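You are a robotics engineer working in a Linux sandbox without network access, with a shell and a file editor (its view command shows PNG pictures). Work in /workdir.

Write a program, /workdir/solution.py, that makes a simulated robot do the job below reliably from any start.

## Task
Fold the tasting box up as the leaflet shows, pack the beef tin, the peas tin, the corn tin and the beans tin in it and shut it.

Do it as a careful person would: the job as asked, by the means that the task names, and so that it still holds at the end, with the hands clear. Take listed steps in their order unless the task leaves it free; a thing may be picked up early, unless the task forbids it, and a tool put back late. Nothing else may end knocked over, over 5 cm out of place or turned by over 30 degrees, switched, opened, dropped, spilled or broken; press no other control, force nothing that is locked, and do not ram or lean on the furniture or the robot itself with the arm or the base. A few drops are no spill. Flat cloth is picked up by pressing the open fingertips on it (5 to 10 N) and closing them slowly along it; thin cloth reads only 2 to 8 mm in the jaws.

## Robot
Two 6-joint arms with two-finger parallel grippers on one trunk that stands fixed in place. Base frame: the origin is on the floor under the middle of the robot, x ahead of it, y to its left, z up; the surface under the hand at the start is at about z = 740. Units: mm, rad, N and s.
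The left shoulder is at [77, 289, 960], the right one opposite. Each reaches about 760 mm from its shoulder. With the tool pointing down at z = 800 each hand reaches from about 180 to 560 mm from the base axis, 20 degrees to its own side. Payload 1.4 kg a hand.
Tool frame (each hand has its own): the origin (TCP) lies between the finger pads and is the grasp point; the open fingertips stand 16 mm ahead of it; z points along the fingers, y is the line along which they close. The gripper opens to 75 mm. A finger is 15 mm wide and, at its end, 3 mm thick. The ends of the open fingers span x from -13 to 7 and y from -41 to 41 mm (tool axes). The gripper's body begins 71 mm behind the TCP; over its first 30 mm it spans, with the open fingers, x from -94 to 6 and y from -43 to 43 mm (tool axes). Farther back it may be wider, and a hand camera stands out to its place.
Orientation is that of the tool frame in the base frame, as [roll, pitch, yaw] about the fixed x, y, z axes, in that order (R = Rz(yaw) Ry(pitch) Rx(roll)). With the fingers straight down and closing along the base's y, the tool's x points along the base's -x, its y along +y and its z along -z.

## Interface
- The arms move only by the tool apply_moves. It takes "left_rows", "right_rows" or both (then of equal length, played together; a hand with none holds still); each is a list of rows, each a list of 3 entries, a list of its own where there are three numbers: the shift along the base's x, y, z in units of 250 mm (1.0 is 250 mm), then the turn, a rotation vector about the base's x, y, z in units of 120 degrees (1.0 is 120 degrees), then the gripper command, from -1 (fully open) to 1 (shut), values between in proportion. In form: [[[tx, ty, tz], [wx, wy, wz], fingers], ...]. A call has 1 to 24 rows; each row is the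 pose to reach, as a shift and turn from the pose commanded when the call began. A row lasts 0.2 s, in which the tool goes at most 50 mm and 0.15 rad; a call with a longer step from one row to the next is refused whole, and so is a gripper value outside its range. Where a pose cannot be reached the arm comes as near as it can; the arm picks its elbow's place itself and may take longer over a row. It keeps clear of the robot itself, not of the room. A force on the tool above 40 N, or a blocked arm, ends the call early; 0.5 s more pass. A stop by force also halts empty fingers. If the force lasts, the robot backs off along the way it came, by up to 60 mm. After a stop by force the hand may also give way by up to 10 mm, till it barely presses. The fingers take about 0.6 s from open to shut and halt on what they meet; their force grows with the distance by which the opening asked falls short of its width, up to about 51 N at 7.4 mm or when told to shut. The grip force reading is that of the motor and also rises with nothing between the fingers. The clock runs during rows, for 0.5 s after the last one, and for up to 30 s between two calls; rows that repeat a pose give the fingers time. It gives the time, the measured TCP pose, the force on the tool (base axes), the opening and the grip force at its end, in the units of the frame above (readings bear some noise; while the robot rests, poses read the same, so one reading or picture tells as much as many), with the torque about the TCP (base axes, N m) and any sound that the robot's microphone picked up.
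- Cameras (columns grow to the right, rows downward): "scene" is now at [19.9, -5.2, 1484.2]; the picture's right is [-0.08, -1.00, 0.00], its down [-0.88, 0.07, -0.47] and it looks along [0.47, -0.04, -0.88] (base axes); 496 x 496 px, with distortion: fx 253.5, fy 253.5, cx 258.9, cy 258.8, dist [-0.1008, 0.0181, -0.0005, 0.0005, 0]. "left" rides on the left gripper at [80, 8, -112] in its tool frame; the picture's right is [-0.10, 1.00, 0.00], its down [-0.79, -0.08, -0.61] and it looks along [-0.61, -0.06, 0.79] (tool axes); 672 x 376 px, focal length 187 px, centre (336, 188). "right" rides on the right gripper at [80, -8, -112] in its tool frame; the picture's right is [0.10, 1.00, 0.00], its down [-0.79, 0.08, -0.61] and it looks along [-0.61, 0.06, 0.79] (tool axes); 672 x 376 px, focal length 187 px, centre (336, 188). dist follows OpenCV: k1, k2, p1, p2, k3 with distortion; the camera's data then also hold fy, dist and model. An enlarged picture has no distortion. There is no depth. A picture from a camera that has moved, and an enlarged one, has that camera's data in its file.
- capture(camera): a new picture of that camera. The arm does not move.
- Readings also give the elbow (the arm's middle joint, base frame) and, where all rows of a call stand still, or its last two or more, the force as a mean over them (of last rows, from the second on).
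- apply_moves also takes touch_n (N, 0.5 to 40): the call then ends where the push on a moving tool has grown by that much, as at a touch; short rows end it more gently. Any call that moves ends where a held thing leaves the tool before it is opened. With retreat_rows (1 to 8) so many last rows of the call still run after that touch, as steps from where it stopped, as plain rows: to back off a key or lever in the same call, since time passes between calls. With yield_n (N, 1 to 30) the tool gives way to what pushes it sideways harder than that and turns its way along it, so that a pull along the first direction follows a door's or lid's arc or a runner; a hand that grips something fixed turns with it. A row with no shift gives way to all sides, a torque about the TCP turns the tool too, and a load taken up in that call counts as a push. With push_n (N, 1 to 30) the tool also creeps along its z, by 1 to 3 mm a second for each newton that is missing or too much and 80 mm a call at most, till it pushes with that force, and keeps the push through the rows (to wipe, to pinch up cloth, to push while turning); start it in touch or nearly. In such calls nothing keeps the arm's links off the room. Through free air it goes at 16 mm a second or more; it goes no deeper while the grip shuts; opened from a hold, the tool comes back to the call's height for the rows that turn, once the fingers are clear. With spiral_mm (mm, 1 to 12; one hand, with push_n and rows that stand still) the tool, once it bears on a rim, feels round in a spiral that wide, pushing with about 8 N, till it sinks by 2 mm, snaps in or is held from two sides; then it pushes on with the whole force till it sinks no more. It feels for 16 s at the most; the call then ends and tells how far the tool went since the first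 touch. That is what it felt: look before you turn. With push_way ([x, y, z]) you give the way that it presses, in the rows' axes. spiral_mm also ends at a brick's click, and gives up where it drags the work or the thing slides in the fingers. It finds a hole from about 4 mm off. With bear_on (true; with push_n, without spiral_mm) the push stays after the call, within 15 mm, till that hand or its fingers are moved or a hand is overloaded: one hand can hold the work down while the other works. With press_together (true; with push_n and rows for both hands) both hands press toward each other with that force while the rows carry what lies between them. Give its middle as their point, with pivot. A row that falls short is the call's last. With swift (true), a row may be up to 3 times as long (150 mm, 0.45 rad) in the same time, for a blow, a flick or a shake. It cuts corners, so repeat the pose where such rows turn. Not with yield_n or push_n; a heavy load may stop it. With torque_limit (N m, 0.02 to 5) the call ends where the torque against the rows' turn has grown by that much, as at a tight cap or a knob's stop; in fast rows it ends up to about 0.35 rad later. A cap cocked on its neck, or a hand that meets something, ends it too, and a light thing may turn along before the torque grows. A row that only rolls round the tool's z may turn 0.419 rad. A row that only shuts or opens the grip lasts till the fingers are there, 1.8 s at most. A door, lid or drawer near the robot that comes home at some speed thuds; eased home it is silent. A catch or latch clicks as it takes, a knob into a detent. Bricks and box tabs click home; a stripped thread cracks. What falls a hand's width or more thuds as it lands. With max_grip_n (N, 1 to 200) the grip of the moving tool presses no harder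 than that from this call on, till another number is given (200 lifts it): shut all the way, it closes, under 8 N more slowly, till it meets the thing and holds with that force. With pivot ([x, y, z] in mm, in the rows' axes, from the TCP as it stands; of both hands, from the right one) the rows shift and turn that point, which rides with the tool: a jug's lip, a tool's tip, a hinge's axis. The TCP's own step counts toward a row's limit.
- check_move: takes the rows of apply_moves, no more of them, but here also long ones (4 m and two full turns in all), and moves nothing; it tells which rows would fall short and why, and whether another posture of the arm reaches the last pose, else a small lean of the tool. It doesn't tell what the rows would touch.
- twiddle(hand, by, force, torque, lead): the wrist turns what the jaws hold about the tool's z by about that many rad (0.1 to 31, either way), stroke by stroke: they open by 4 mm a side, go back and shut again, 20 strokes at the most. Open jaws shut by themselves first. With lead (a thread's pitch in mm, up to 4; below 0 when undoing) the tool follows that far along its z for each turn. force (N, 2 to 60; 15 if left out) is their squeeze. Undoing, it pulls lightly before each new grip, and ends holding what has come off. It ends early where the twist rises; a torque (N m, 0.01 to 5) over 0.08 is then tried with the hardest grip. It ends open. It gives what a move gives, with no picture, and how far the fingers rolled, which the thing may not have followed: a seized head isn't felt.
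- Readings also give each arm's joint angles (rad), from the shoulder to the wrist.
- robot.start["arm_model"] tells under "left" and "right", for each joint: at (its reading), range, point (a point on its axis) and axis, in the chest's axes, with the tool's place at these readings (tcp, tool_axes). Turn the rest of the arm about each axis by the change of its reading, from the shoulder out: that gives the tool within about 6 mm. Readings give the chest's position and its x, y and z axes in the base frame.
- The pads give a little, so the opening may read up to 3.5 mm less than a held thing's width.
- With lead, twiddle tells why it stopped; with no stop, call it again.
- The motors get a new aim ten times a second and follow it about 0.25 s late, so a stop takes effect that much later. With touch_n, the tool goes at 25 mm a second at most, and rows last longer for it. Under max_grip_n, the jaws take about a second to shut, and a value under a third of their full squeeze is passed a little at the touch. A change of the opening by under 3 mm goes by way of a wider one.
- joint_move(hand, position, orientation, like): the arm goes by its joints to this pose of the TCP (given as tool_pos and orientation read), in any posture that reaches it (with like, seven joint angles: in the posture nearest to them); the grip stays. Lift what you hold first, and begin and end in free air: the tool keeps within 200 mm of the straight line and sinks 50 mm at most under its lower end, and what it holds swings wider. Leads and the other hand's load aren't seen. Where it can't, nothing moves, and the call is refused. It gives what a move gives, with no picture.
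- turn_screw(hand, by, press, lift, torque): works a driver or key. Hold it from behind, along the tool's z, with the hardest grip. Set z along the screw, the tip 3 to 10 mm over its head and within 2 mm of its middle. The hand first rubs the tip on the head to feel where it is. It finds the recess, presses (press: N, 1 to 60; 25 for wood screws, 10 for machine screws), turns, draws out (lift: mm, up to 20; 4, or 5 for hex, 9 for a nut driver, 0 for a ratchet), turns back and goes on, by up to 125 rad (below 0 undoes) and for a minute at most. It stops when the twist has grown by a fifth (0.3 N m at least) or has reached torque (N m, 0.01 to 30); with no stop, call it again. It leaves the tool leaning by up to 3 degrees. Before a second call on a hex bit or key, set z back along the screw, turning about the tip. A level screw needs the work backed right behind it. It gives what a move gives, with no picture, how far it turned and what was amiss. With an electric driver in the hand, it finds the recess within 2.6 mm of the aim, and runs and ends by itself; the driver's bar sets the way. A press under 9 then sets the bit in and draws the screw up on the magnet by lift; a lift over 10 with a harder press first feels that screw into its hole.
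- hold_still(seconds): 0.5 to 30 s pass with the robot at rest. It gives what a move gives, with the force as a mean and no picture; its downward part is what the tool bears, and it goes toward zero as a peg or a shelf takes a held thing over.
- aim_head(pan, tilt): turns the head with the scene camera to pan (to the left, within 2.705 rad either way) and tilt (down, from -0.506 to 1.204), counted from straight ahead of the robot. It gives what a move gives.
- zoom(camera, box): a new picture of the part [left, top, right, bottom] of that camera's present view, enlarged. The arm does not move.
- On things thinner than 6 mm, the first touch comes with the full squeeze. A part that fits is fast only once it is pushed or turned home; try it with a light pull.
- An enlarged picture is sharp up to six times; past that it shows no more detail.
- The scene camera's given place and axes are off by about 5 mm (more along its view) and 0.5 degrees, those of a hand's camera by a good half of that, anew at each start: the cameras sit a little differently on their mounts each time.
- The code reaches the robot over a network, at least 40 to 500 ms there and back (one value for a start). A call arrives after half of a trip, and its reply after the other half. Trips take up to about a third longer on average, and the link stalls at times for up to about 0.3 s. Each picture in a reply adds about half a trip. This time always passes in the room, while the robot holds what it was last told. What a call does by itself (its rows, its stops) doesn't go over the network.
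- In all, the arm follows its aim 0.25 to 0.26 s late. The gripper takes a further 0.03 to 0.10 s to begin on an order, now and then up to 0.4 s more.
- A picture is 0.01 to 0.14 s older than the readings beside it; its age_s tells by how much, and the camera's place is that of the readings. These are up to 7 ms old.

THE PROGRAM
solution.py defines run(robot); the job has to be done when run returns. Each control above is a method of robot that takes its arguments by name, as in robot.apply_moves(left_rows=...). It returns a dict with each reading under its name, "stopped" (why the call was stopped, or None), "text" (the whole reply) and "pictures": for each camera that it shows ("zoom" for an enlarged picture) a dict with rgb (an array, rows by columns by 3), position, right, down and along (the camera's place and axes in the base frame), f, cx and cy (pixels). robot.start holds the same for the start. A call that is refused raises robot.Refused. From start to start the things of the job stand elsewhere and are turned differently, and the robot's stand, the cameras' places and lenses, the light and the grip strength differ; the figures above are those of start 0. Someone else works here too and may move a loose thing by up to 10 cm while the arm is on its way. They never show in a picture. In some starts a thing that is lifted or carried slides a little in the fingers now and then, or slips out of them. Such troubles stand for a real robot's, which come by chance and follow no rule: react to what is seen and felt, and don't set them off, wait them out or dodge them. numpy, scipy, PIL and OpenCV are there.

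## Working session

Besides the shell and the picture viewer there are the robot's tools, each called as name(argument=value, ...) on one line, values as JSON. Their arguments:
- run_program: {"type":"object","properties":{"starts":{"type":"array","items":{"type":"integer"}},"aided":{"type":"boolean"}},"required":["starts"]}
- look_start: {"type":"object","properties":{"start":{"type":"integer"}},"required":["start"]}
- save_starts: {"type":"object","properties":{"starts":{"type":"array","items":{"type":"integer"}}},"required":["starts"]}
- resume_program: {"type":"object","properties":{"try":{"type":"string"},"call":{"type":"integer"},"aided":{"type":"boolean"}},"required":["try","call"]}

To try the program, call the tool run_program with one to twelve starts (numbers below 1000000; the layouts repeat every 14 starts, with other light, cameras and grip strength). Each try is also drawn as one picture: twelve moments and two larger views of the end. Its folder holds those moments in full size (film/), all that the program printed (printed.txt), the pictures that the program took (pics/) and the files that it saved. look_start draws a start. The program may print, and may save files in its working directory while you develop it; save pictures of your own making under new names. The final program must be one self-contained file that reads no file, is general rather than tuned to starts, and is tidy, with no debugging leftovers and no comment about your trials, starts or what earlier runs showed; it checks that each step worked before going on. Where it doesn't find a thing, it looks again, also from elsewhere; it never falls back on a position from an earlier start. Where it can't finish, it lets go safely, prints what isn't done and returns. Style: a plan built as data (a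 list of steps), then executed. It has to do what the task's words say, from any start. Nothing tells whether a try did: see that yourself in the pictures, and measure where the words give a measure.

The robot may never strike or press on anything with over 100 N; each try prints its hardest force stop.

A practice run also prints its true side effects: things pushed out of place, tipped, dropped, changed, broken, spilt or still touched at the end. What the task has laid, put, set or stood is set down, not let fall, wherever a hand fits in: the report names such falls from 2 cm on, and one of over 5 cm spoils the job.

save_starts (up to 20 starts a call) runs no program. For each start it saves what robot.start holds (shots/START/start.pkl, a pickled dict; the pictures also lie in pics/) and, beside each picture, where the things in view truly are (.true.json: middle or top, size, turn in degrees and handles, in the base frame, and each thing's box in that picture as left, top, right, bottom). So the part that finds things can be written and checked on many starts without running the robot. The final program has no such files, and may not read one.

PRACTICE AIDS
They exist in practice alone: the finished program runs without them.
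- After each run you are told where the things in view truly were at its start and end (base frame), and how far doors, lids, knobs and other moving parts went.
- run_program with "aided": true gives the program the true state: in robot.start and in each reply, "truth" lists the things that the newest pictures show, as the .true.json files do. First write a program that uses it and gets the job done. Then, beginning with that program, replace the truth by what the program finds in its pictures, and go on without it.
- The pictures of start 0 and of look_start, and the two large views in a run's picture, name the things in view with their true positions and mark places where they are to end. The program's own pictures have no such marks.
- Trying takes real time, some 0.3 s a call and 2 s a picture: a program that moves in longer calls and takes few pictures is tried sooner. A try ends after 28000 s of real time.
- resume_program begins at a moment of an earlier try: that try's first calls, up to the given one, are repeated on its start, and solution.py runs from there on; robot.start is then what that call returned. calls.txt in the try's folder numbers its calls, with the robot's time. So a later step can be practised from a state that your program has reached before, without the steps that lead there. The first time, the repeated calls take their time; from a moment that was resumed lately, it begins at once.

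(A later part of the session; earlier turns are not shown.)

```bash
cd /workdir && ls && wc -l src/* && cat src/e_skills.py
```

```text
__pycache__
an1.py
an2.py
an3.py
an4.py
an5.py
an6.py
an7.py
an8.py
c1.py
c2.py
cal10.py
cal_016_start10.pkl
cal_016_start5.pkl
chk.py
data
e1.py
e10.py
e11.py
e12.py
e13.py
e14.py
e15.py
e16.py
e17.py
e18.py
e19.py
e2.py
e20.py
e21.py
e22.py
e3.py
e4.py
e5.py
e6.py
e7.py
e8.py
e9.py
ed.py
geo.py
keep081
keepcal.py
kin.py
last.sh
lg.sh
lib.py
lib2.py
mk.py
mk.sh
mkcal.py
model.py
mont.py
off.py
outl.py
p1.py
p2.py
p3.py
p4.py
pics
plot.py
r1.py
r2.py
r3.py
r4.py
r5.py
r6.py
rect.py
runs
s1.py
s2.py
shots
sm.sh
solution.py
src
st.py
st2.py
st3.py
st4.py
st5.py
start0
t1.py
t10.py
t11.py
t12.py
t13.py
t14.py
t15.py
t16.py
t17.py
t18.py
t19.py
t2.py
t3.py
t4.py
t5.py
top.py
v1.py
v2.py
v3.py
v4.py
v5.py
x1.py
x2.py
x3.py
x4.py
x5.py
x6.py
x7.py
x8.py
  208 src/a_geometry.py
  231 src/b_motion.py
  288 src/c_vision.py
  197 src/d_job.py
  482 src/e_skills.py
  200 src/f_pack.py
  140 src/g_plan.py
  131 src/z_dev.py
 1877 total
# ---------------------------------------------------------------- getting ready

SHOULDER = {hand: np.array([77.0, -SIGN[hand] * 289]) for hand in HANDS}


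def take_bearings(job):
    """Look at the flat blank from many poses of each hand, to learn where the hands truly are."""
    hands, eyes = job.hands, job.eyes
    box, views = job.see_box(), []
    first = misfit(job.box_pictures(box)[0], box)
    stand = Box(400, box.pose[1] / 2, 0)
    for hand in HANDS:
        for index, (point, lean, tilt, side) in enumerate(SURVEY):
            way = stand.way(hand, point, pointing(lean, tilt), compass(side), STROKE)
            hands.go(hand, way if index else [way.raised(50), way], rest=2, slack=50)
            views.append((hand, eyes.capture(hand)))
        hands.park()
    head_view = job.box_pictures(box)[0]
    if misfit(head_view, box) > first + 1:
        raise Hitch("the blank has been moved")
    job.box, used = eyes.calibrate(box, head_view, views)
    for hand in HANDS:
        hands.rebase(hand)
        hands.anchor(hand)
    job.notes["views used"], job.tolerance = used, 2


def slide(hands, paths, force):
    """Press the fingertips on something and draw it over the table, each hand along its path of Ways."""
    aims = {}
    for hand, path in paths.items():
        sag = hands.settle(hand, path[0].raised(12), step=20)
        hands.go(hand, path[0].moved(sag).raised(1), step=4)
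        hands.press(hand, force)
        offset = hands.aim[hand].point - path[0].point
        if offset[2] < -10:
            raise Hitch("the finger has found nothing to press on")
        aims[hand] = [way.moved(offset) for way in path]
    ends = {hand: path[-1].point for hand, path in aims.items()}
    for _ in range(4):
        hands.move(aims, step=12, rest=2, slack=90, push_n=force, push_way=DOWN)
        misses = {hand: (ends[hand] - hands.actual(hand).point) * (1, 1, 0) for hand in paths}
        if max(map(norm, misses.values())) < 5:
            break
        aims = {hand: [path[-1].moved(0.8 * misses[hand])] for hand, path in aims.items()}
    eased = {hand: hands.aim[hand].moved(hands.lag(hand) * (0.8, 0.8, 0)) for hand in paths}
    hands.move({hand: [way, way.raised(60)] for hand, way in eased.items()}, slack=90)


def distance_to_path(points, a, b):
    """How far each of the points lies from each segment from `a` to one of `b`."""
    run = b - a
    share = np.clip((points - a) @ run.T / ((run ** 2).sum(axis=1) + 1e-6), 0, 1)
    return np.linalg.norm(points[:, None] - a - share[..., None] * run, axis=2)


def outline_points(box):
    corners = np.concatenate([slab[0, :, :2] for slab in box.slabs().values()])
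    hull = cv2.convexHull(np.float32(corners))[:, 0]
    return np.concatenate([np.linspace(a, b, 12) for a, b in zip(hull, np.roll(hull, -1, axis=0))])


def side_of(job, name):
    return "left" if job.tins[name].centre[1] > job.box.pose[1] else "right"


def awkwardness(job, name, places):
    """For each place of a tin, how far it is from being out of the way and easy to grasp."""
    hand = side_of(job, name)
    reach = np.linalg.norm(places - SHOULDER[hand], axis=1)
    others = np.array([tin.centre[:2] for other, tin in job.tins.items() if other != name])

    def nearest(points):
        return np.linalg.norm(places[:, None] - points, axis=2).min(axis=1)

    wants = [reach - 235, 440 - reach, -SIGN[hand] * places[:, 1] - 215, 440 - np.abs(places[:, 1]),
             places[:, 0] - job.edge - 30, nearest(others) - 90, nearest(outline_points(job.box)) - 45]
    return -np.min(wants, axis=0)


def tin_errands(job):
    """For each tin that lies awkwardly: the cost of sliding it, its name and a better place."""
    errands = []
    places = np.mgrid[250:520:10, -420:430:10].reshape(2, -1).T.astype(float)
    for name, tin in job.tins.items():
        start = tin.centre[:2]
        if not in_tray(job, name) and awkwardness(job, name, start[None])[0] > 0:
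            others = np.array([other.centre[:2] for other in job.tins.values() if other is not tin])
            cost = np.linalg.norm(places - start, axis=1) + 20 * np.maximum(awkwardness(job, name, places) + 22, 0)
            for points, room in ((others, 80), (outline_points(job.box), 45)):
                room = min(room, np.linalg.norm(points - start, axis=1).min())
                cost += 20 * np.maximum(room - distance_to_path(points, start, places).min(axis=0), 0)
            errands.append((cost.min(), name, places[cost.argmin()]))
    return sorted(errands)


def fingertip_at(hand, point):
    """The shut fingertip at a point, slanted as the distance from the shoulder asks."""
    outward = np.r_[point[:2] - SHOULDER[hand], 0]
    slant = np.interp(norm(outward), (130, 240, 400, 600), (-25, 0, 0, 35))
    return Way(point, tool_axes(unit(outward) * sin(slant) - UP * cos(slant), -outward))


def move_tin_aside(job):
    """Slide the most easily moved of the awkwardly lying tins to a better place."""
    hands = job.hands
    _, name, place = tin_errands(job)[0]
    hand = side_of(job, name)
    start, goal = (fingertip_at(hand, np.r_[at, TABLE + TIN[2]]) for at in (job.tins[name].centre[:2], place))
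    hands.approach(hand, start.raised(40), clearance=90)
    seen = job.tin_in(job.eyes.capture(hand), name)
    if seen is not None:
        job.tins[name] = seen
        if norm(seen.centre[:2] - start.point[:2]) > 25:
            raise Hitch(f"the {name} has been moved")
        start = fingertip_at(hand, seen.centre + UP * TIN[2] / 2)
    slide(hands, {hand: [start, goal]}, force=4)
    job.tins[name] = job.tins[name]._replace(centre=np.r_[place, TABLE + TIN[2] / 2])
    hands.park()
    job.see_tins([other for other in job.tins if side_of(job, other) == hand and not in_tray(job, other)])


def slide_box(job, x):
    """Slide the box to lie straight before the robot at x: by both its side flaps while they
    lie flat, and by a pinch on the right side once that stands."""
    hands, box = job.hands, job.box
    change = (x, 0, 0) - box.pose
    change[2] = np.clip(change[2], -45, 45)
    shares = np.linspace(0, 1, 2 + int((norm(change[:2]) + 2 * abs(change[2])) / 10))
    stages = [Box(*(box.pose + share * change), box.angles) for share in shares]
    if box["right side"] < 60:
        paths = {hand: [fingertip_at(hand, stage.origin + stage.vector(hand, (105, 0, CARD))) for stage in stages]
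                 for hand in HANDS}
        for hand, path in paths.items():
            hands.approach(hand, path[0].raised(50), clearance=110)
        slide(hands, paths, force=6)
    else:
        point = 86.5 + 32 * cos(box["right side"]), 0, 32
        path = [stage.way("right", point, pointing(), NEAR) for stage in stages]
        hands.approach("right", path[0].opened(36).raised(45))
        sag = hands.settle("right", path[0].opened(36), step=15)
        hands.grip("right", 0)
        hands.go("right", [way.moved(sag).raised(3) for way in path] + [path[-1].moved(sag)], step=12, rest=1)
        hands.grip("right", 36)
    job.box = stages[-1]
    hands.park()
    job.see_box({"right side": job.box["right side"]})


# ---------------------------------------------------------------- folding

# A flap beside the floor or the lid: u of its crease, its length, the v and the tilt at which the hands work
# on it, how far it is bent to loosen it, how far it is pressed over and where it should then come to rest.
Flap = namedtuple("Flap", "name hinge length v tilt swing overfold rest")
SIDE, WING = Flap("side", 86.5, 47, -2, 0, 45, 152, 85), Flap("wing", 82, 38, 192, 12, 51, 173, 94)
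LIGHTLY = {"slack": 90, "push_n": 4, "push_way": DOWN}


def hold_down(job, hand, point, along=pointing(22), spine=NEAR, force=20, height=CARD):
    """Pin the box to the table with shut fingertips, and see where it lies now."""
    before = job.box
    way = before.way(hand, (*point, height + 12), along, spine)
    job.hands.approach(hand, way.raised(45))
    job.hands.go(hand, way, step=15, rest=1)
    job.hands.press(hand, force, bear_on=True)
    if norm(job.see_box().pose - before.pose) > 12:
        raise Hitch("the box has been moved")
    return job.box


def touch_down(hands, hand, way):
    """Set the working fingertip lightly on the table."""
    hands.go(hand, way.raised(8), step=15, rest=1)
    hands.go(hand, way, step=4)
    hands.go(hand, way, rest=8, **LIGHTLY)


def loosen(job, hand, flap):
    """Pin a flat flap to the table and swing the rest of the card up by its far edge, where the
    friction of a pad is enough. The flap keeps some of the bend, so a finger can get under it.
    Tells whether the card stayed on the pad."""
    hands, helper = job.hands, OTHER[hand]
    box = hold_down(job, hand, (flap.hinge + 13, flap.v), pointing(22, flap.tilt))
    far = box[f"{helper} {flap.name}"]
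    overhang = flap.length * cos(min(far, 90))
    radius = 2 * flap.hinge + (overhang if far < 45 else 2)

    def pad(turn, depth):
        point = radius * cos(turn) - flap.hinge - depth, flap.v, radius * sin(turn)
        return box.way(helper, point, pointing(15, flap.tilt), NEAR, 50, finger=(1, 0, 0))

    outside = pad(0, radius - 2 * flap.hinge - overhang - 14)
    hands.approach(helper, outside.raised(60), clearance=110)
    touch_down(hands, helper, outside)
    hands.go(helper, pad(0, 28), step=6, **LIGHTLY)
    hands.go(helper, pad(8, 28), step=5, slack=90)
    hands.go(helper, [pad(turn, 28) for turn in (16, 24, 32, 42)], step=12, slack=90)
    held = box.vector(helper, (1, 0, 0)) @ hands.lag(helper) > 5
    hands.go(helper, [pad(flap.swing, 28), pad(42, 28)], step=12, slack=90)
    hands.go(helper, [pad(32, 28), pad(24, 22), pad(16, 12), outside.raised(50)], step=20, slack=90)
    hands.go(hand, hands.aim[hand].raised(24), step=4, slack=90)
    hands.park()
    job.see_box()
    return held


def fold_flap(job, hand, flap):
    """Work a pad under the edge of a flap, raise the flap and press it so far over that it
    springs back to upright: after a try that left it short of that, so much the farther."""
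    hands, crease, hinge, radius = job.hands, f"{hand} {flap.name}", flap.hinge, 0.72 * flap.length
    overfold = flap.overfold
    if crease in job.notes and job.box[crease] > 60:
        overfold = job.notes[crease] + min(8, flap.rest - job.box[crease])
    if job.box[crease] < 25 and not any(loosen(job, hand, flap) for _ in range(3)):
        print(f"the card keeps slipping off the finger as the {crease} is loosened")
    box = hold_down(job, OTHER[hand], (42, flap.v - 10), pointing(22, flap.tilt))

    def pad(u, w, gap=38):
        return box.way(hand, (u, flap.v, w), pointing(21, flap.tilt), NEAR, gap, finger=(1, 0, 0))

    def reached():
        return box.local(hand, hands.fingertip(hand, pad(0, 0)))

    edge, lift = hinge + flap.length, 0
    hands.approach(hand, pad(edge + 12, 60), clearance=110)
    touch_down(hands, hand, pad(edge + 10, 0))
    hands.go(hand, pad(edge - 24, 0), step=5, **LIGHTLY)
    hands.go(hand, [pad(edge - inset, share * flap.length) for inset, share in ((32, 0.3), (42, 0.55), (54, 0.72))],
             step=5, slack=90)
    while lift < 15 and (short := radius - reached()[2]) > 4:
        lift += min(short, 6)
        hands.go(hand, pad(edge - 54, radius + lift), step=5, slack=90)
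    for angle, gap, share in ((90, 38, 1), (120, 28, 0.3), (138, 20, 0)):
        u, w = hinge + radius * cos(angle) - 20 * sin(angle), CARD / 2 + radius * sin(angle) + 4 * cos(angle)
        hands.go(hand, pad(u, w + share * lift, gap), step=8, slack=90)
    for _ in range(20):
        u_now, _, w_now = reached()
        angle = np.degrees(np.arctan2(w_now - CARD / 2, u_now - hinge)) % 360
        if angle > overfold - 0.7:
            break
        u += np.clip(0.5 * (hinge + radius * cos(angle + 5) - u_now), -3, 3)
        w -= min(2.5, 0.5 + 1.2 * radius * np.radians(overfold - angle))
        hands.go(hand, pad(u, w, 20), step=4, slack=90)
    job.notes[crease] = angle
    hands.go(hand, [pad(hinge + (radius + 3) * cos(a), (radius + 3) * sin(a), 20) for a in (140, 115, 90, 70)]
             + [pad(hinge + 25, 80, 20)])


def round_corner(end, angle, radius):
    """A point on an ear that is folded in by `angle`, at the front (end -1) or back (1) corner.
    It lies low at first, as a push higher up would lay the whole side over instead."""
    return 87 - radius * sin(angle), end * (70.7 + radius * cos(angle)), np.interp(angle, (15, 75), (14, 22))


def fold_front_ear(job, hand):
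    hands, box = job.hands, hold_down(job, OTHER[hand], (25, -15))

    def tip(angle, lean, radius=42):
        along = pointing(lean, np.interp(angle, (10, 70), (0, 22)))
        return box.way(hand, round_corner(-1, angle, radius), along, compass(305))

    hands.approach(hand, tip(-50, 30, 46).backed(80))
    hands.go(hand, tip(-50, 30, 46), step=25)
    hands.go(hand, [tip(*stage) for stage in ((-20, 30), (10, 30), (40, 26), (65, 22), (90, 18), (115, 12), (132, 8))],
             step=15, rest=1)
    hands.go(hand, [tip(angle, 15) for angle in (105, 75, 45)] + [tip(45, 15).moved(box.vector(hand, (35, 0, 80)))])


def fold_back_ear(job, hand):
    """Sweep the ear in with the inner finger, then squeeze it against the side between the jaws."""
    hands, box = job.hands, hold_down(job, OTHER[hand], (25, -15))

    def inner(angle, lean, gap, radius=42):
        spine = compass(np.interp(angle, (-50, 40), (205, 175)))
        return box.way(hand, round_corner(1, angle, radius), pointing(lean), spine, gap, finger=(-1, 0, 0))

    def astride(v, gap):
        return box.way(hand, (88.5, v, 20), pointing(), NEAR, gap, finger=(1, 0, 0))

    hands.approach(hand, inner(-50, 21, 20, 44).backed(80))
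    hands.go(hand, inner(-50, 21, 20, 44), step=25)
    hands.go(hand, [inner(*stage) for stage in ((-20, 23, 20), (10, 24, 30), (40, 18, 50), (65, 8, 65),
                                                (90, 0, 60), (115, 0, 50))] + [astride(42, 30)], step=15)
    hands.go(hand, [astride(38, 18), astride(36, 7)], step=15, rest=3)
    hands.grip(hand, 50)
    hands.go(hand, hands.aim[hand].raised(70))


def loosen_front(job):
    """Pin the front wall to the table and tip the tray up by its right side, so that the wall keeps a bend."""
    hands, hand, helper = job.hands, "right", "left"
    box = hold_down(job, helper, (3, -83), pointing(12, 20))

    def pinch(turn, gap=0):
        point = 88, -74 + 102 * cos(turn) - 28 * sin(turn), CARD / 2 + 102 * sin(turn) + 28 * cos(turn)
        return box.way(hand, point, pointing(6, 0.7 * turn), NEAR, gap)

    start = pinch(0, 44).moved(box.vector(hand, (4, 0, 0)))
    hands.approach(hand, start.raised(45))
    sag = hands.settle(hand, start, step=15)
    hands.go(hand, pinch(0, 16).moved(sag), rest=1)
    hands.grip(hand, 0, force=28)
    hands.go(hand, [pinch(turn).moved(sag).raised(turn / 6) for turn in (10, 20, 30, 40, 48)],
             step=10, rest=1, carrying=True)
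    hands.go(hand, [pinch(turn).moved(sag) for turn in (40, 30, 18)], step=15)
    hands.go(helper, hands.aim[helper].backed(80), step=15, slack=90)
    hands.go(hand, [pinch(turn).moved(sag) for turn in (9, 0)], step=10)
    hands.grip(hand, 44)
    hands.park()


def raise_front(job):
    """Work a pad under the long front flap and swing it up against the ears."""
    hands, hand = job.hands, "right"
    loosen_front(job)
    job.see_box({"front wall": 18, "right side": 80})
    box = hold_down(job, "left", (35, -5))

    def swung(angle, radius, lean, tilt, gap):
        point = 20, -74 - radius * cos(angle), CARD / 2 + radius * sin(angle)
        return box.way(hand, point, pointing(lean, tilt), OUTWARD, gap, finger=(0, -1, 0))

    hands.approach(hand, swung(25, 116, 18, 4, STROKE), clearance=90)
    hands.go(hand, swung(6, 106, 18, 4, STROKE), step=15, rest=1)
    for stage in ((9, 85, 18, 8, 75), (18, 77, 18, 14, 75), (28, 77, 18, 17, 75), (40, 77, 18, 17, 65), (55, 77, 18, 17, 55),
                  (70, 77, 18, 17, 45), (85, 76, 20, 17, 35), (98, 74, 25, 17, 30)):
        hands.go(hand, swung(*stage), step=10, slack=60)
    hands.go(hand, [swung(angle, radius, 25, 17, gap) for angle, radius, gap in (
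        (80, 76, 30), (65, 76, 40), (45, 80, 50), (40, 115, 60), (55, 150, 60))])


def hold_side(job):
    """Pinch the left side as it leans, and pin the box by it."""
    hands, hand, box = job.hands, "left", job.box
    astride = box.way(hand, (93, -5, 22), pointing(18), NEAR, 44)
    hands.approach(hand, astride.backed(55))
    if norm(job.see_box().pose - box.pose) > 8:
        raise Hitch("the box has been moved")
    sag = hands.settle(hand, astride, step=15)
    hands.go(hand, astride.opened(14).moved(sag), rest=1)
    hands.grip(hand, 0)
    hands.press(hand, 20, bear_on=True)
    job.see_box({"front wall": box["front wall"]})


def straighten_side(job):
    """Turn the pinched side upright, where its end stops the front wall."""
    hands, hand = job.hands, "left"
    upright = job.box.way(hand, (0, 0, 0), pointing(-2), NEAR).axes
    hands.go(hand, Way(hands.aim[hand].point + job.box.vector(hand, (-8, 0, 0)), upright),
             step=1.5, rest=1, slack=90, push_n=12, push_way=DOWN)
    hands.press(hand, 20, bear_on=True)


def roll_front(job):
    """Roll the front flap over the ears, with the outer finger backing the wall. Then squeeze the
    two walls together while the other hand bears on their top, so that the tabs drop into the slots."""
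    hands, hand, helper = job.hands, "right", "left"
    hold_side(job)

    def inner(v, w, tilt=15, gap=0):
        return job.box.way(hand, (30, v, w), pointing(27, tilt), OUTWARD, gap, finger=(0, 1, 0))

    def swung(angle, radius=83, tilt=15):
        return inner(-74 - radius * cos(angle), CARD / 2 + radius * sin(angle), tilt)

    def outer(v, w, tilt, gap):
        return job.box.way(hand, (30, v, w), pointing(27, tilt), OUTWARD, gap, finger=(0, -1, 0))

    def roll(*stages):
        for angle, radius, tilt, outside in stages:
            v = -69 + radius * sin(angle)
            hands.go(hand, inner(v, 48 + radius * cos(angle), tilt, v + outside), step=8, rest=1)

    def on_top(v, w):
        return job.box.way(helper, (63, v, w), pointing(22), NEAR)

    hands.approach(hand, inner(-168, 120, 5), clearance=120)
    if job.notes.get("rolled"):
        straighten_side(job)
        hands.go(hand, [outer(*stage) for stage in ((-135, 70, 35, 75), (-116, 24, 35, 75), (-95, 31, 35, 65),
                                                    (-74, 30, 35, 48), (-73, 28, 18, 41))], step=10, rest=1)
    else:
        hands.go(hand, [swung(19, 104, 5), swung(21, 88, 8), swung(30), swung(40)], step=20)
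        hands.go(hand, [swung(50), swung(60), swung(70)], step=10)
        straighten_side(job)
        for angle in (85, 100):
            hands.go(hand, [swung(angle - 8), swung(angle)], step=10)
        hands.go(hand, inner(-47, 79), step=8, rest=1)
        if job.box.axes[:, 1] @ hands.lag(hand) > -3:
            raise Hitch("the finger has missed the front flap")
        roll((60, 38, 15, 80), (80, 38, 15, 80), (100, 36, 15, 80))
    roll((115, 34, 8, 76), (130, 34, 8, 76), (145, 34, 8, 76))
    job.notes["rolled"] = True

    hands.go(helper, hands.aim[helper].raised(3), step=4, slack=90)
    hands.grip(helper, 30)
    hands.lift(helper, 65)
    job.box.angles.update(TRAY)
    job.see_box()
    hands.heard.clear()
    for v in (-68.5, -74, -63):
        hands.go(helper, [hands.aim[helper].raised(max(0, TABLE + 70 - hands.aim[helper].point[2])), on_top(v, 75)])
        hands.settle(helper, on_top(v, 58), step=10)
        hands.press(helper, 12, bear_on=True)
        if hands.actual(helper).point[2] > TABLE + 42:
            break
    for force, w in ((18, 4), (22, 2), (22, 6), (22, 0)):
        hands.go(hand, inner(-49, w, -2, 30), step=4, rest=1)
        for gap in (18, 12, 8, 4, 0):
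            hands.go(hand, inner(-70 + gap / 2, w, -2, gap), rest=1)
        hands.grip(hand, 30)
        if "click" in " ".join(hands.heard):
            break
        hands.press(helper, force, bear_on=True)
    hands.go(hand, hands.aim[hand].moved(job.box.vector(hand, (25, 0, 60))))
    hands.press(helper, 20)
    if "click" not in " ".join(hands.heard):
        hands.park()
        if job.see_box(SPRUNG_BACK)["front wall"] < 82:
            raise Hitch("the tabs have not caught")
    job.locked = TRAY
    job.box.angles.update(TRAY)


def hold_tray(job):
    return hold_down(job, "left", (38, -22), pointing(25, 9), OUTWARD, 11)


def raise_back(job):
    """Take the lid lightly by a wing and swing it up against the back ears."""
    hands, hand = job.hands, "right"
    box = hold_tray(job)

    def on_wing(wall, tilt, gap=0, along=92):
        return box.way(hand, (81, *on_lid(wall, 0, along, 17)), pointing(0, tilt), NEAR, gap)

    wall = box["back wall"]
    start = on_wing(wall, 20 + wall / 2, 30, 94)
    hands.approach(hand, start.backed(70))
    sag = hands.settle(hand, start, step=20)
    hands.grip(hand, 0, force=12)
    for angle, tilt in ((25, 35), (50, 48), (70, 56), (82, 60), (92, 62)):
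        if angle > wall + 10:
            hands.go(hand, [on_wing(angle - 10, tilt - 3).moved(sag), on_wing(angle, tilt).moved(sag)], step=15, rest=1)
    hands.go(hand, [on_wing(75, 55).moved(sag), on_wing(55, 45).moved(sag)], step=15)
    hands.grip(hand, 30)
    hands.go(hand, hands.aim[hand].backed(70))


def fold_tuck(job):
    """Draw the lid up by a finger behind its end, pinch the tuck flap and twist it over."""
    hands, hand = job.hands, "right"
    box = hold_tray(job)
    slope = box["back wall"] + 0.75 * box["lid"]

    def hook(wall, push, lean, tilt, gap):
        v, w = on_lid(wall, 0, 175)
        point = 28, v + 26 * sin(tilt) - push, w - 26
        return box.way(hand, point, pointing(lean, tilt), OUTWARD, gap, finger=(0, 1, 0))

    def pinch(wall, tilt, gap=0):
        v, w = on_lid(wall, 0, 134)
        return box.way(hand, (30, v - 12 * sin(tilt), w + 12 * cos(tilt)), pointing(20, tilt), OUTWARD, gap)

    start = box.way(hand, (25, *on_lid(slope, 0, 175 - 56 / cos(slope))), pointing(40, 7), OUTWARD, STROKE,
                    finger=(0, -1, 0))
    hands.approach(hand, start.backed(70), clearance=190)
    hands.go(hand, start, step=20, rest=1)
    hands.go(hand, [hook(*stage) for stage in ((slope, 10, 38, 9, STROKE), (max(42, slope), 14, 30, 16, STROKE),
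                                               (55, 9, 22, 18, 70), (70, 5, 20, 14, 55), (84, 2, 20, 6, 36))],
             step=15, rest=1)
    sag = hands.settle(hand, pinch(84, 2, 24))
    hands.go(hand, pinch(84, 2).moved(sag), rest=4)
    if hands.reading(hand).gap < 1:
        raise Hitch("the finger has missed the lid's end")
    for wall, tilt in ((75, 20), (62, 38), (50, 50), (42, 57), (38, 66), (34, 73)):
        hands.go(hand, pinch(wall, tilt).moved(sag), step=12, rest=1)
    hands.grip(hand, 70)
    hands.go(hand, [hands.aim[hand].moved(box.vector(hand, step)) for step in ((15, -12, 8), (25, -15, 45), (70, -5, 100))])
```

```bash
cd /workdir && cat src/a_geometry.py src/b_motion.py
```

```text
"""Fold the tasting box, pack the four tins in it and shut it.

Lengths are in mm and angles in degrees unless a name or comment says otherwise.
Box frame: u to the right, v from the front wall to the lid, w up from the table,
with the origin under the middle of the box's floor. Moves are written for the
right hand and mirrored in u for the left.
"""
from collections import namedtuple

import cv2
import numpy as np
from scipy.optimize import least_squares
from scipy.spatial.transform import Rotation, Slerp

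HANDS = ("left", "right")
SIGN = {"left": -1, "right": 1}
OTHER = {"left": "right", "right": "left"}
TABLE = 740.0
UP = np.array([0.0, 0.0, 1.0])


class Hitch(Exception):
    """An action did not go as meant; the hands withdraw and the step is looked at again."""


# ---------------------------------------------------------------- geometry

def sin(angle):
    return np.sin(np.radians(angle))


def cos(angle):
    return np.cos(np.radians(angle))


def norm(vector):
    return float(np.linalg.norm(vector))


def unit(vector):
    return np.asarray(vector, float) / norm(vector)


def spin(axis, radians):
    """Rotation matrix about a unit axis."""
    x, y, z = axis
    k = np.array([[0, -z, y], [z, 0, -x], [-y, x, 0]])
    return np.eye(3) + np.sin(radians) * k + (1 - np.cos(radians)) * k @ k


def yawed(angle):
    return spin(UP, np.radians(angle))


def rotvec(matrix):
    return Rotation.from_matrix(matrix).as_rotvec()


def matrix_of(vector):
    return Rotation.from_rotvec(vector).as_matrix()


def tool_axes(along, spine):
    """Tool axes with z along the fingers and x, the camera's side, as near `spine` as can be."""
    z = unit(along)
    x = unit(spine - z * np.dot(spine, z))
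    return np.column_stack([x, np.cross(z, x), z])


def pointing(lean=0, tilt=0):
    """Fingers down, turned by `lean` toward the box's middle and by `tilt` toward +v."""
    return np.array([-sin(lean), cos(lean) * sin(tilt), -cos(lean) * cos(tilt)])


def compass(angle):
    """A level direction in the box frame: 0 is +v, 180 is -v and 270 is +u."""
    return np.array([-sin(angle), cos(angle), 0.0])


NEAR, OUTWARD = compass(180), compass(270)


class Way(namedtuple("Way", "point axes gap finger", defaults=(0.0, 0))):
    """A pose of a hand in the base frame, with the jaws `gap` apart. `point` is the tip of
    the finger on the tool's +y or -y side (finger 1 or -1), or the middle between the tips."""

    @property
    def tip(self):
        return self.point - self.axes[:, 1] * self.finger * self.gap / 2

    def moved(self, shift):
        return self._replace(point=self.point + shift)

    def raised(self, height):
        return self.moved(UP * height)

    def backed(self, distance):
        return self.moved(-distance * self.axes[:, 2])

    def opened(self, gap):
        return Way(self.tip, self.axes, gap)


# ---------------------------------------------------------------- the box and the tins

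CARD = 3.0
Panel = namedtuple("Panel", "parent crease outward outline")


def mirrored(half):
    return half + [(-u, v) for u, v in half[::-1]]


def blank_panels():
    """Each panel of the flat blank: its parent, a point on its crease, the way it
    lies from there and its outline, anticlockwise."""
    panels = {
        "floor": Panel(None, (0, 0), (0, 1), mirrored([(86.5, -74), (86.5, 74)])),
        "front wall": Panel("floor", (0, -74), (0, -1), mirrored([(87, -121), (87, -74)])),
        "wall top": Panel("front wall", (0, -121), (0, -1), mirrored([(83, -127.6), (83, -121)])),
        "inner wall": Panel("wall top", (0, -127.6), (0, -1),
                            mirrored([(62, -173.5), (80, -171.5), (83, -127.6)])),
        "back wall": Panel("floor", (0, 74), (0, 1), mirrored([(86, 74), (86, 121)])),
        "lid": Panel("back wall", (0, 121), (0, 1), mirrored([(82, 121), (82, 257)])),
        "tuck": Panel("lid", (0, 257), (0, 1), mirrored([(76, 257), (65, 296)])),
    }
    for hand, s in SIGN.items():
        side = hand + " side"
        for name, parent, (u, v), (du, dv), outline in (
            ("side", "floor", (86.5, 0), (1, 0), [(86.5, -71), (133.5, -71), (133.5, 71), (86.5, 71)]),
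            ("front ear", side, (110, -70.7), (0, -1),
             [(89, -129.5), (121, -129.5), (131.5, -110), (131.5, -70.7), (89, -70.7)]),
            ("back ear", side, (110, 70.7), (0, 1),
             [(89, 70.7), (131.5, 70.7), (131.5, 104.5), (121, 124), (89, 124)]),
            ("wing", "lid", (82, 190), (1, 0),
             [(82, 126), (89, 126), (97, 130), (105, 139), (113, 152), (120, 167), (120, 236), (82, 250)]),
        ):
            panels[f"{hand} {name}"] = Panel(parent, (s * u, v), (s * du, dv),
                                             [(s * a, b) for a, b in outline][::s])
    return panels


PANELS = blank_panels()
TRAY = {"front wall": 90, "wall top": 90, "inner wall": 90,
        **{f"{hand} {part}": 90 for hand in HANDS for part in ("side", "front ear")}}
SPRUNG_BACK = {"front wall": 55, "wall top": 45, "inner wall": 32}
SHUT = {"back wall": 89, "lid": 91, "tuck": 88}
BLANK_OUTLINE = np.array(mirrored([
    (30, -171.5), (32, -174.5), (62, -174.5), (64, -171.5), (80, -171.5), (83, -122), (87, -122),
    (89, -129.5), (121, -129.5), (131.5, -110), (131.5, -71), (133.5, -71), (133.5, 71), (131.5, 71),
    (131.5, 104.5), (121, 124), (89, 124), (89, 126), (97, 130), (105, 139), (113, 152), (120, 167),
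    (120, 236), (82, 250), (82, 257), (76, 257), (65, 296)]))


class Box:
    """Where the box lies (yaw 0: its lid away from the robot) and how far each crease is folded."""

    def __init__(self, x, y, yaw, angles=None):
        self.pose = np.array([x, y, yaw], float)
        self.angles = dict(angles or dict.fromkeys(list(PANELS)[1:], 0.0))
        self.origin = np.array([x, y, TABLE])
        self.axes = yawed(yaw - 90)

    def __getitem__(self, crease):
        return self.angles[crease]

    def vector(self, hand, vector):
        return self.axes @ np.multiply(vector, (SIGN[hand], 1, 1))

    def local(self, hand, point):
        return self.axes.T @ (point - self.origin) * (SIGN[hand], 1, 1)

    def way(self, hand, point, along, spine, gap=0.0, finger=None):
        """A Way from box coordinates; `finger` is the direction in which the working finger lies."""
        axes = tool_axes(self.vector(hand, along), self.vector(hand, spine))
        side = 0 if finger is None else int(np.sign(axes[:, 1] @ self.vector(hand, finger)))
        return Way(self.origin + self.vector(hand, point), axes, gap, side)

    def slabs(self):
        """Each panel's outline in the base frame, on its lower and on its upper face."""
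        frames, slabs = {None: (self.axes, self.origin)}, {}
        for name, (parent, crease, (du, dv), outline) in PANELS.items():
            fold = spin((dv, -du, 0), np.radians(self.angles.get(name, 0)))
            hinge = np.array([*crease, CARD / 2])
            axes, origin = frames[parent]
            axes, origin = frames[name] = axes @ fold, origin + axes @ (hinge - fold @ hinge)
            lower = origin + np.array(outline) @ axes[:, :2].T
            slabs[name] = np.array([lower, lower + CARD * axes[:, 2]])
        return slabs


def on_lid(wall, lid, along, off=0):
    """(v, w) of a point `along` the lid from its crease and `off` its inner face."""
    slope = wall + lid
    return (74 + 47 * cos(wall) + along * cos(slope) - off * sin(slope),
            CARD / 2 + 47 * sin(wall) + along * sin(slope) + off * cos(slope))


TIN = np.array([66.0, 52.0, 20.0])
TIN_TOP, TIN_LABEL = np.array([64.0, 50.0, 20.0]), np.array([54.0, 32.0, 20.0])
TIN_CORNERS = np.array([(a, b, c) for c in (-1, 1) for a, b in ((-1, -1), (1, -1), (1, 1), (-1, 1))]) / 2
# Colours as (log red/green, log blue/green), counted from the white table top.
TIN_COLOURS = {"beef tin": (0.75, -0.05), "peas tin": (-0.42, -0.33),
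               "corn tin": (0.19, -0.95), "beans tin": (-0.35, 0.38)}
CARD_COLOUR = np.array([0.16, -0.26])
Tin = namedtuple("Tin", "centre axes")


# ---------------------------------------------------------------- the arms

JOINTS = [0, 1, 3, 4, 5, 6]
LEAST_ELBOW = 0.6  # rad; a straighter arm swings off its path
TIP = 16.0
STROKE = 75.0
FULL_GRIP = 200
DOWN = [0, 0, -1]
HOME = {hand: Way(np.array([250, -SIGN[hand] * 430, TABLE + 180]), tool_axes(DOWN, (-1, 0, 0))) for hand in HANDS}


class Arm:
    """One arm's kinematics. `offsets` (rad), `shift` and `stretch` turn its joint readings into its
    true pose, and `mount` is how its camera truly sits (shift and rotation vector in the tool frame)."""

    def __init__(self, model, chest):
        self.rest = np.array(model["at"])[JOINTS]
        self.limits = np.array(model["range"])[JOINTS].T + [[0.07], [-0.07]]
        self.limits[0, 2] = LEAST_ELBOW
        self.points = np.array(model["point"])[JOINTS] + chest
        self.directions = [unit(axis) for axis in np.array(model["axis"])[JOINTS]]
        self.axes = Rotation.from_matrix(np.transpose(model["tool_axes"])).as_matrix()
        self.tip = np.array(model["tcp"]) + chest + TIP * self.axes[:, 2]
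        self.adopt(np.zeros(16))

    def adopt(self, errors):
        self.offsets, self.shift, self.stretch, self.mount = np.split(errors, [6, 9, 10])

    def forward(self, joints, aside=0.0):
        """Place, axes and Jacobian of the point `aside` from the tip along the tool's y."""
        turn, shift, points, directions = np.eye(3), np.zeros(3), [], []
        for point, direction, angle in zip(self.points, self.directions, joints - self.rest):
            points.append(turn @ point + shift)
            directions.append(turn @ direction)
            step = spin(directions[-1], angle)
            turn, shift = step @ turn, points[-1] + step @ (shift - points[-1])
        tip = turn @ (self.tip + aside * self.axes[:, 1]) + shift
        jacobian = np.vstack([np.cross(directions, tip - np.array(points)).T, np.transpose(directions)])
        return tip, turn @ self.axes, jacobian

    def truly(self, joints, aside=0.0):
        tip, axes, jacobian = self.forward(joints + self.offsets, aside)
        return tip + self.shift + self.stretch * (tip - (400, 0, TABLE)), axes, jacobian

    def inverse(self, way, joints):
        """Joint readings that bring the way's point there, with the tool turned off the way's
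        axes by no more than the reach demands; also what is left of the distance and turn."""
        weights = np.array([1, 1, 1, 20, 20, 20])
        for _ in range(60):
            point, axes, jacobian = self.truly(joints, way.finger * way.gap / 2)
            error = np.r_[way.point - point, rotvec(way.axes @ axes.T)] * weights
            jacobian = jacobian * weights[:, None]
            for _ in range(2):
                step = np.linalg.solve(jacobian.T @ jacobian + 10 * np.eye(6), jacobian.T @ error)
                jacobian[:, np.where(step < 0, joints <= self.limits[0], joints >= self.limits[1])] = 0
            if norm(step) < 2e-4:
                break
            joints = np.clip(joints + step * min(1, 0.3 / np.abs(step).max()), *self.limits)
        return joints, norm(error)

    def posture(self, way):
        seeds = [np.array([0.6, 0.7, 1.6, 0.6, 1.57, roll]) for roll in (-1.2, 1.2)]
        return min((self.inverse(way, seed) for seed in seeds), key=lambda found: found[1])

    def reachable(self, way):
        """The way itself, or the same point with the least turned tool that gets there."""
        joints, _ = self.posture(way)
        return Way(*self.truly(joints)[:2], way.gap), joints

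    def corrected(self, way, joints, sign):
        """A read pose as it truly is (sign 1), or a true pose as it will read (sign -1)."""
        pair = self.forward(joints), self.truly(joints)
        (tip0, axes0, _), (tip1, axes1, _) = pair[::sign]
        return Way(way.tip + tip1 - tip0, axes1 @ axes0.T @ way.axes, way.gap)


class Hands:
    """Moves the fingertips along Ways and keeps track of what each arm was last told."""

    def __init__(self, robot):
        self.robot, self.reply, self.heard = robot, robot.start, []
        chest = np.array(robot.start["chest position"])
        self.arms = {hand: Arm(robot.start["arm_model"][hand], chest) for hand in HANDS}
        self.told, self.aim = {}, {}
        for hand in HANDS:
            self.rebase(hand, min(STROKE, self.reply[hand + "_opening"]))

    def call(self, control, **arguments):
        try:
            reply = getattr(self.robot, control)(**arguments)
        except self.robot.Refused as refusal:
            raise Hitch(f"{control} was refused: {refusal}") from refusal
        if "left_tool_pos" in reply:
            self.reply = reply
        if reply.get("heard"):
            self.heard.append(reply["heard"])
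        return reply

    def joints(self, hand):
        return np.array(self.reply[hand + "_joint angles"])[JOINTS]

    def reading(self, hand):
        axes = Rotation.from_euler("xyz", self.reply[hand + "_orientation"]).as_matrix()
        return Way(self.reply[hand + "_tool_pos"] + TIP * axes[:, 2], axes, self.reply[hand + "_opening"])

    def actual(self, hand):
        return self.arms[hand].corrected(self.reading(hand), self.joints(hand), 1)

    def fingertip(self, hand, way):
        """Where the way's working finger, or the middle between the tips, has got to."""
        now = self.actual(hand)
        return now.point + now.axes[:, 1] * way.finger * now.gap / 2

    def lag(self, hand):
        return self.actual(hand).point - self.aim[hand].point

    def rebase(self, hand, gap=None):
        """Count further moves from where the hand is, after a call that moved its command."""
        gap = self.aim[hand].gap if gap is None else gap
        self.told[hand] = self.reading(hand).opened(gap)
        self.aim[hand] = self.actual(hand).opened(gap)

    def anchor(self, hand):
        """In free air: give the arm its aim anew, as an absolute pose."""
        told = self.told[hand]
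        try:
            self.call("joint_move", hand=hand, position=told.backed(TIP).point.tolist(),
                      orientation=Rotation.from_matrix(told.axes).as_euler("xyz").tolist())
        except Hitch:
            aim = self.aim[hand]
            self.rebase(hand)
            self.go(hand, aim, rest=1)

    def rows(self, hand, ways, step):
        """The ways cut into rows, each as a pair: the true pose and the pose to tell the arm."""
        arm, rows = self.arms[hand], []
        start, joints = self.aim[hand], arm.posture(self.aim[hand])[0]
        for way in ways:
            end, end_joints = arm.reachable(way)
            turns = [start.axes, end.axes]
            if norm(rotvec(end.axes @ start.axes.T)) > 1:
                turns[1:1] = [arm.truly(q)[1] for q in np.linspace(joints, end_joints, 13)[1:-1]]
            sweep = max(norm(rotvec(b @ a.T)) for a, b in zip(turns, turns[1:])) * (len(turns) - 1)
            count = max(1, int(np.ceil(max(norm(end.point - start.point) / step, sweep / 0.12) - 1e-3)))
            turning = Slerp(np.linspace(0, 1, len(turns)), Rotation.from_matrix(turns))
            for share in np.linspace(0, 1, count + 1)[1:]:
                row = Way(start.point + share * (end.point - start.point), turning(share).as_matrix(),
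                          start.gap + share * (end.gap - start.gap))
                joints, _ = arm.inverse(row, joints)
                row = Way(*arm.truly(joints)[:2], row.gap)
                rows.append((row, arm.corrected(row, joints, -1)))
            start = end
        return rows

    def row_of(self, hand, told):
        start = self.told[hand]
        return [((told.backed(TIP).point - start.backed(TIP).point) / 250).tolist(),
                (rotvec(told.axes @ start.axes.T) / np.radians(120)).tolist(),
                float(np.clip(1 - 2 * told.gap / STROKE, -1, 1))]

    def go(self, hand, ways, **options):
        self.move({hand: [ways] if isinstance(ways, Way) else ways}, **options)

    def move(self, ways, step=36, rest=0, slack=35, carrying=False, **options):
        """Take each hand through its ways, `step` a row, and stand for `rest` rows at the end.
        A hand that ends more than `slack` off its aim has been held up."""
        rows = {hand: self.rows(hand, path, step) for hand, path in ways.items()}
        count = max(map(len, rows.values())) + rest
        rows = {hand: part + part[-1:] * (count - len(part)) for hand, part in rows.items()}
        for first in range(0, count, 24):
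            parts = {hand: part[first:first + 24] for hand, part in rows.items()}
            stop = self.call("apply_moves", **options, **{
                hand + "_rows": [self.row_of(hand, told) for _, told in part] for hand, part in parts.items()
            })["stopped"]
            for hand, part in parts.items():
                self.aim[hand], self.told[hand] = part[-1]
            if not stop and all(norm(self.lag(hand)) < slack for hand in ways):
                continue
            for hand in ways:
                self.rebase(hand)
            if carrying or "held thing left" not in (stop or ""):
                raise Hitch(stop or "a hand did not get where it was sent")
            reached = first + int(stop.split("row ")[1].split()[0]) - 1
            remaining = {hand: [aim for aim, _ in part[reached:]] for hand, part in rows.items()}
            return self.move(remaining, step=min(40, 1.3 * step), slack=slack, **options)

    def settle(self, hand, way, sag=(0, 0, 0), **options):
        """Go to the way and make up for the sag; gives the shift of the aim that this took."""
        shift = np.array(sag, float)
        for attempt in range(3):
            self.go(hand, way.moved(shift), rest=1, **options)
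            miss = way.point - self.fingertip(hand, way)
            if np.abs(miss).max() < 1.5 or attempt == 2:
                return shift
            shift = shift + 0.8 * miss

    def approach(self, hand, way, clearance=150, **options):
        """Cross at `clearance` over the table and come straight down to the way."""
        height, here = TABLE + clearance, self.aim[hand]
        above = [pose.raised(height - pose.point[2]) for pose in (here, way) if pose.point[2] < height - 10]
        self.go(hand, above + [way], rest=1, **options)

    def press(self, hand, force, **options):
        """Creep down from just above something till the fingers push on it and sink no more."""
        for _ in range(4):
            height = self.reading(hand).point[2]
            self.go(hand, self.aim[hand], rest=3 if force > 10 else 8, slack=90, push_n=force, push_way=DOWN, **options)
            self.rebase(hand)
            if force > 10 or height - self.reading(hand).point[2] < 5:
                return

    def grip(self, hand, gap, force=FULL_GRIP):
        self.go(hand, self.aim[hand].opened(gap), rest=3, max_grip_n=force)

    def lift(self, hand, height):
        self.go(hand, self.aim[hand].raised(height))
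        self.anchor(hand)

    def parked(self, hand):
        return norm(self.aim[hand].point - HOME[hand].point) < 5

    def park(self, hands=HANDS):
        """Up and out to the sides, where the arms hide nothing from the head."""
        ways = {hand: [here.raised(max(0, TABLE + 140 - here.point[2])), HOME[hand].opened(here.gap)]
                for hand, here in self.aim.items() if hand in hands and not self.parked(hand)}
        if ways:
            self.move(ways, max_grip_n=FULL_GRIP)
        for hand in ways:
            self.anchor(hand)
```

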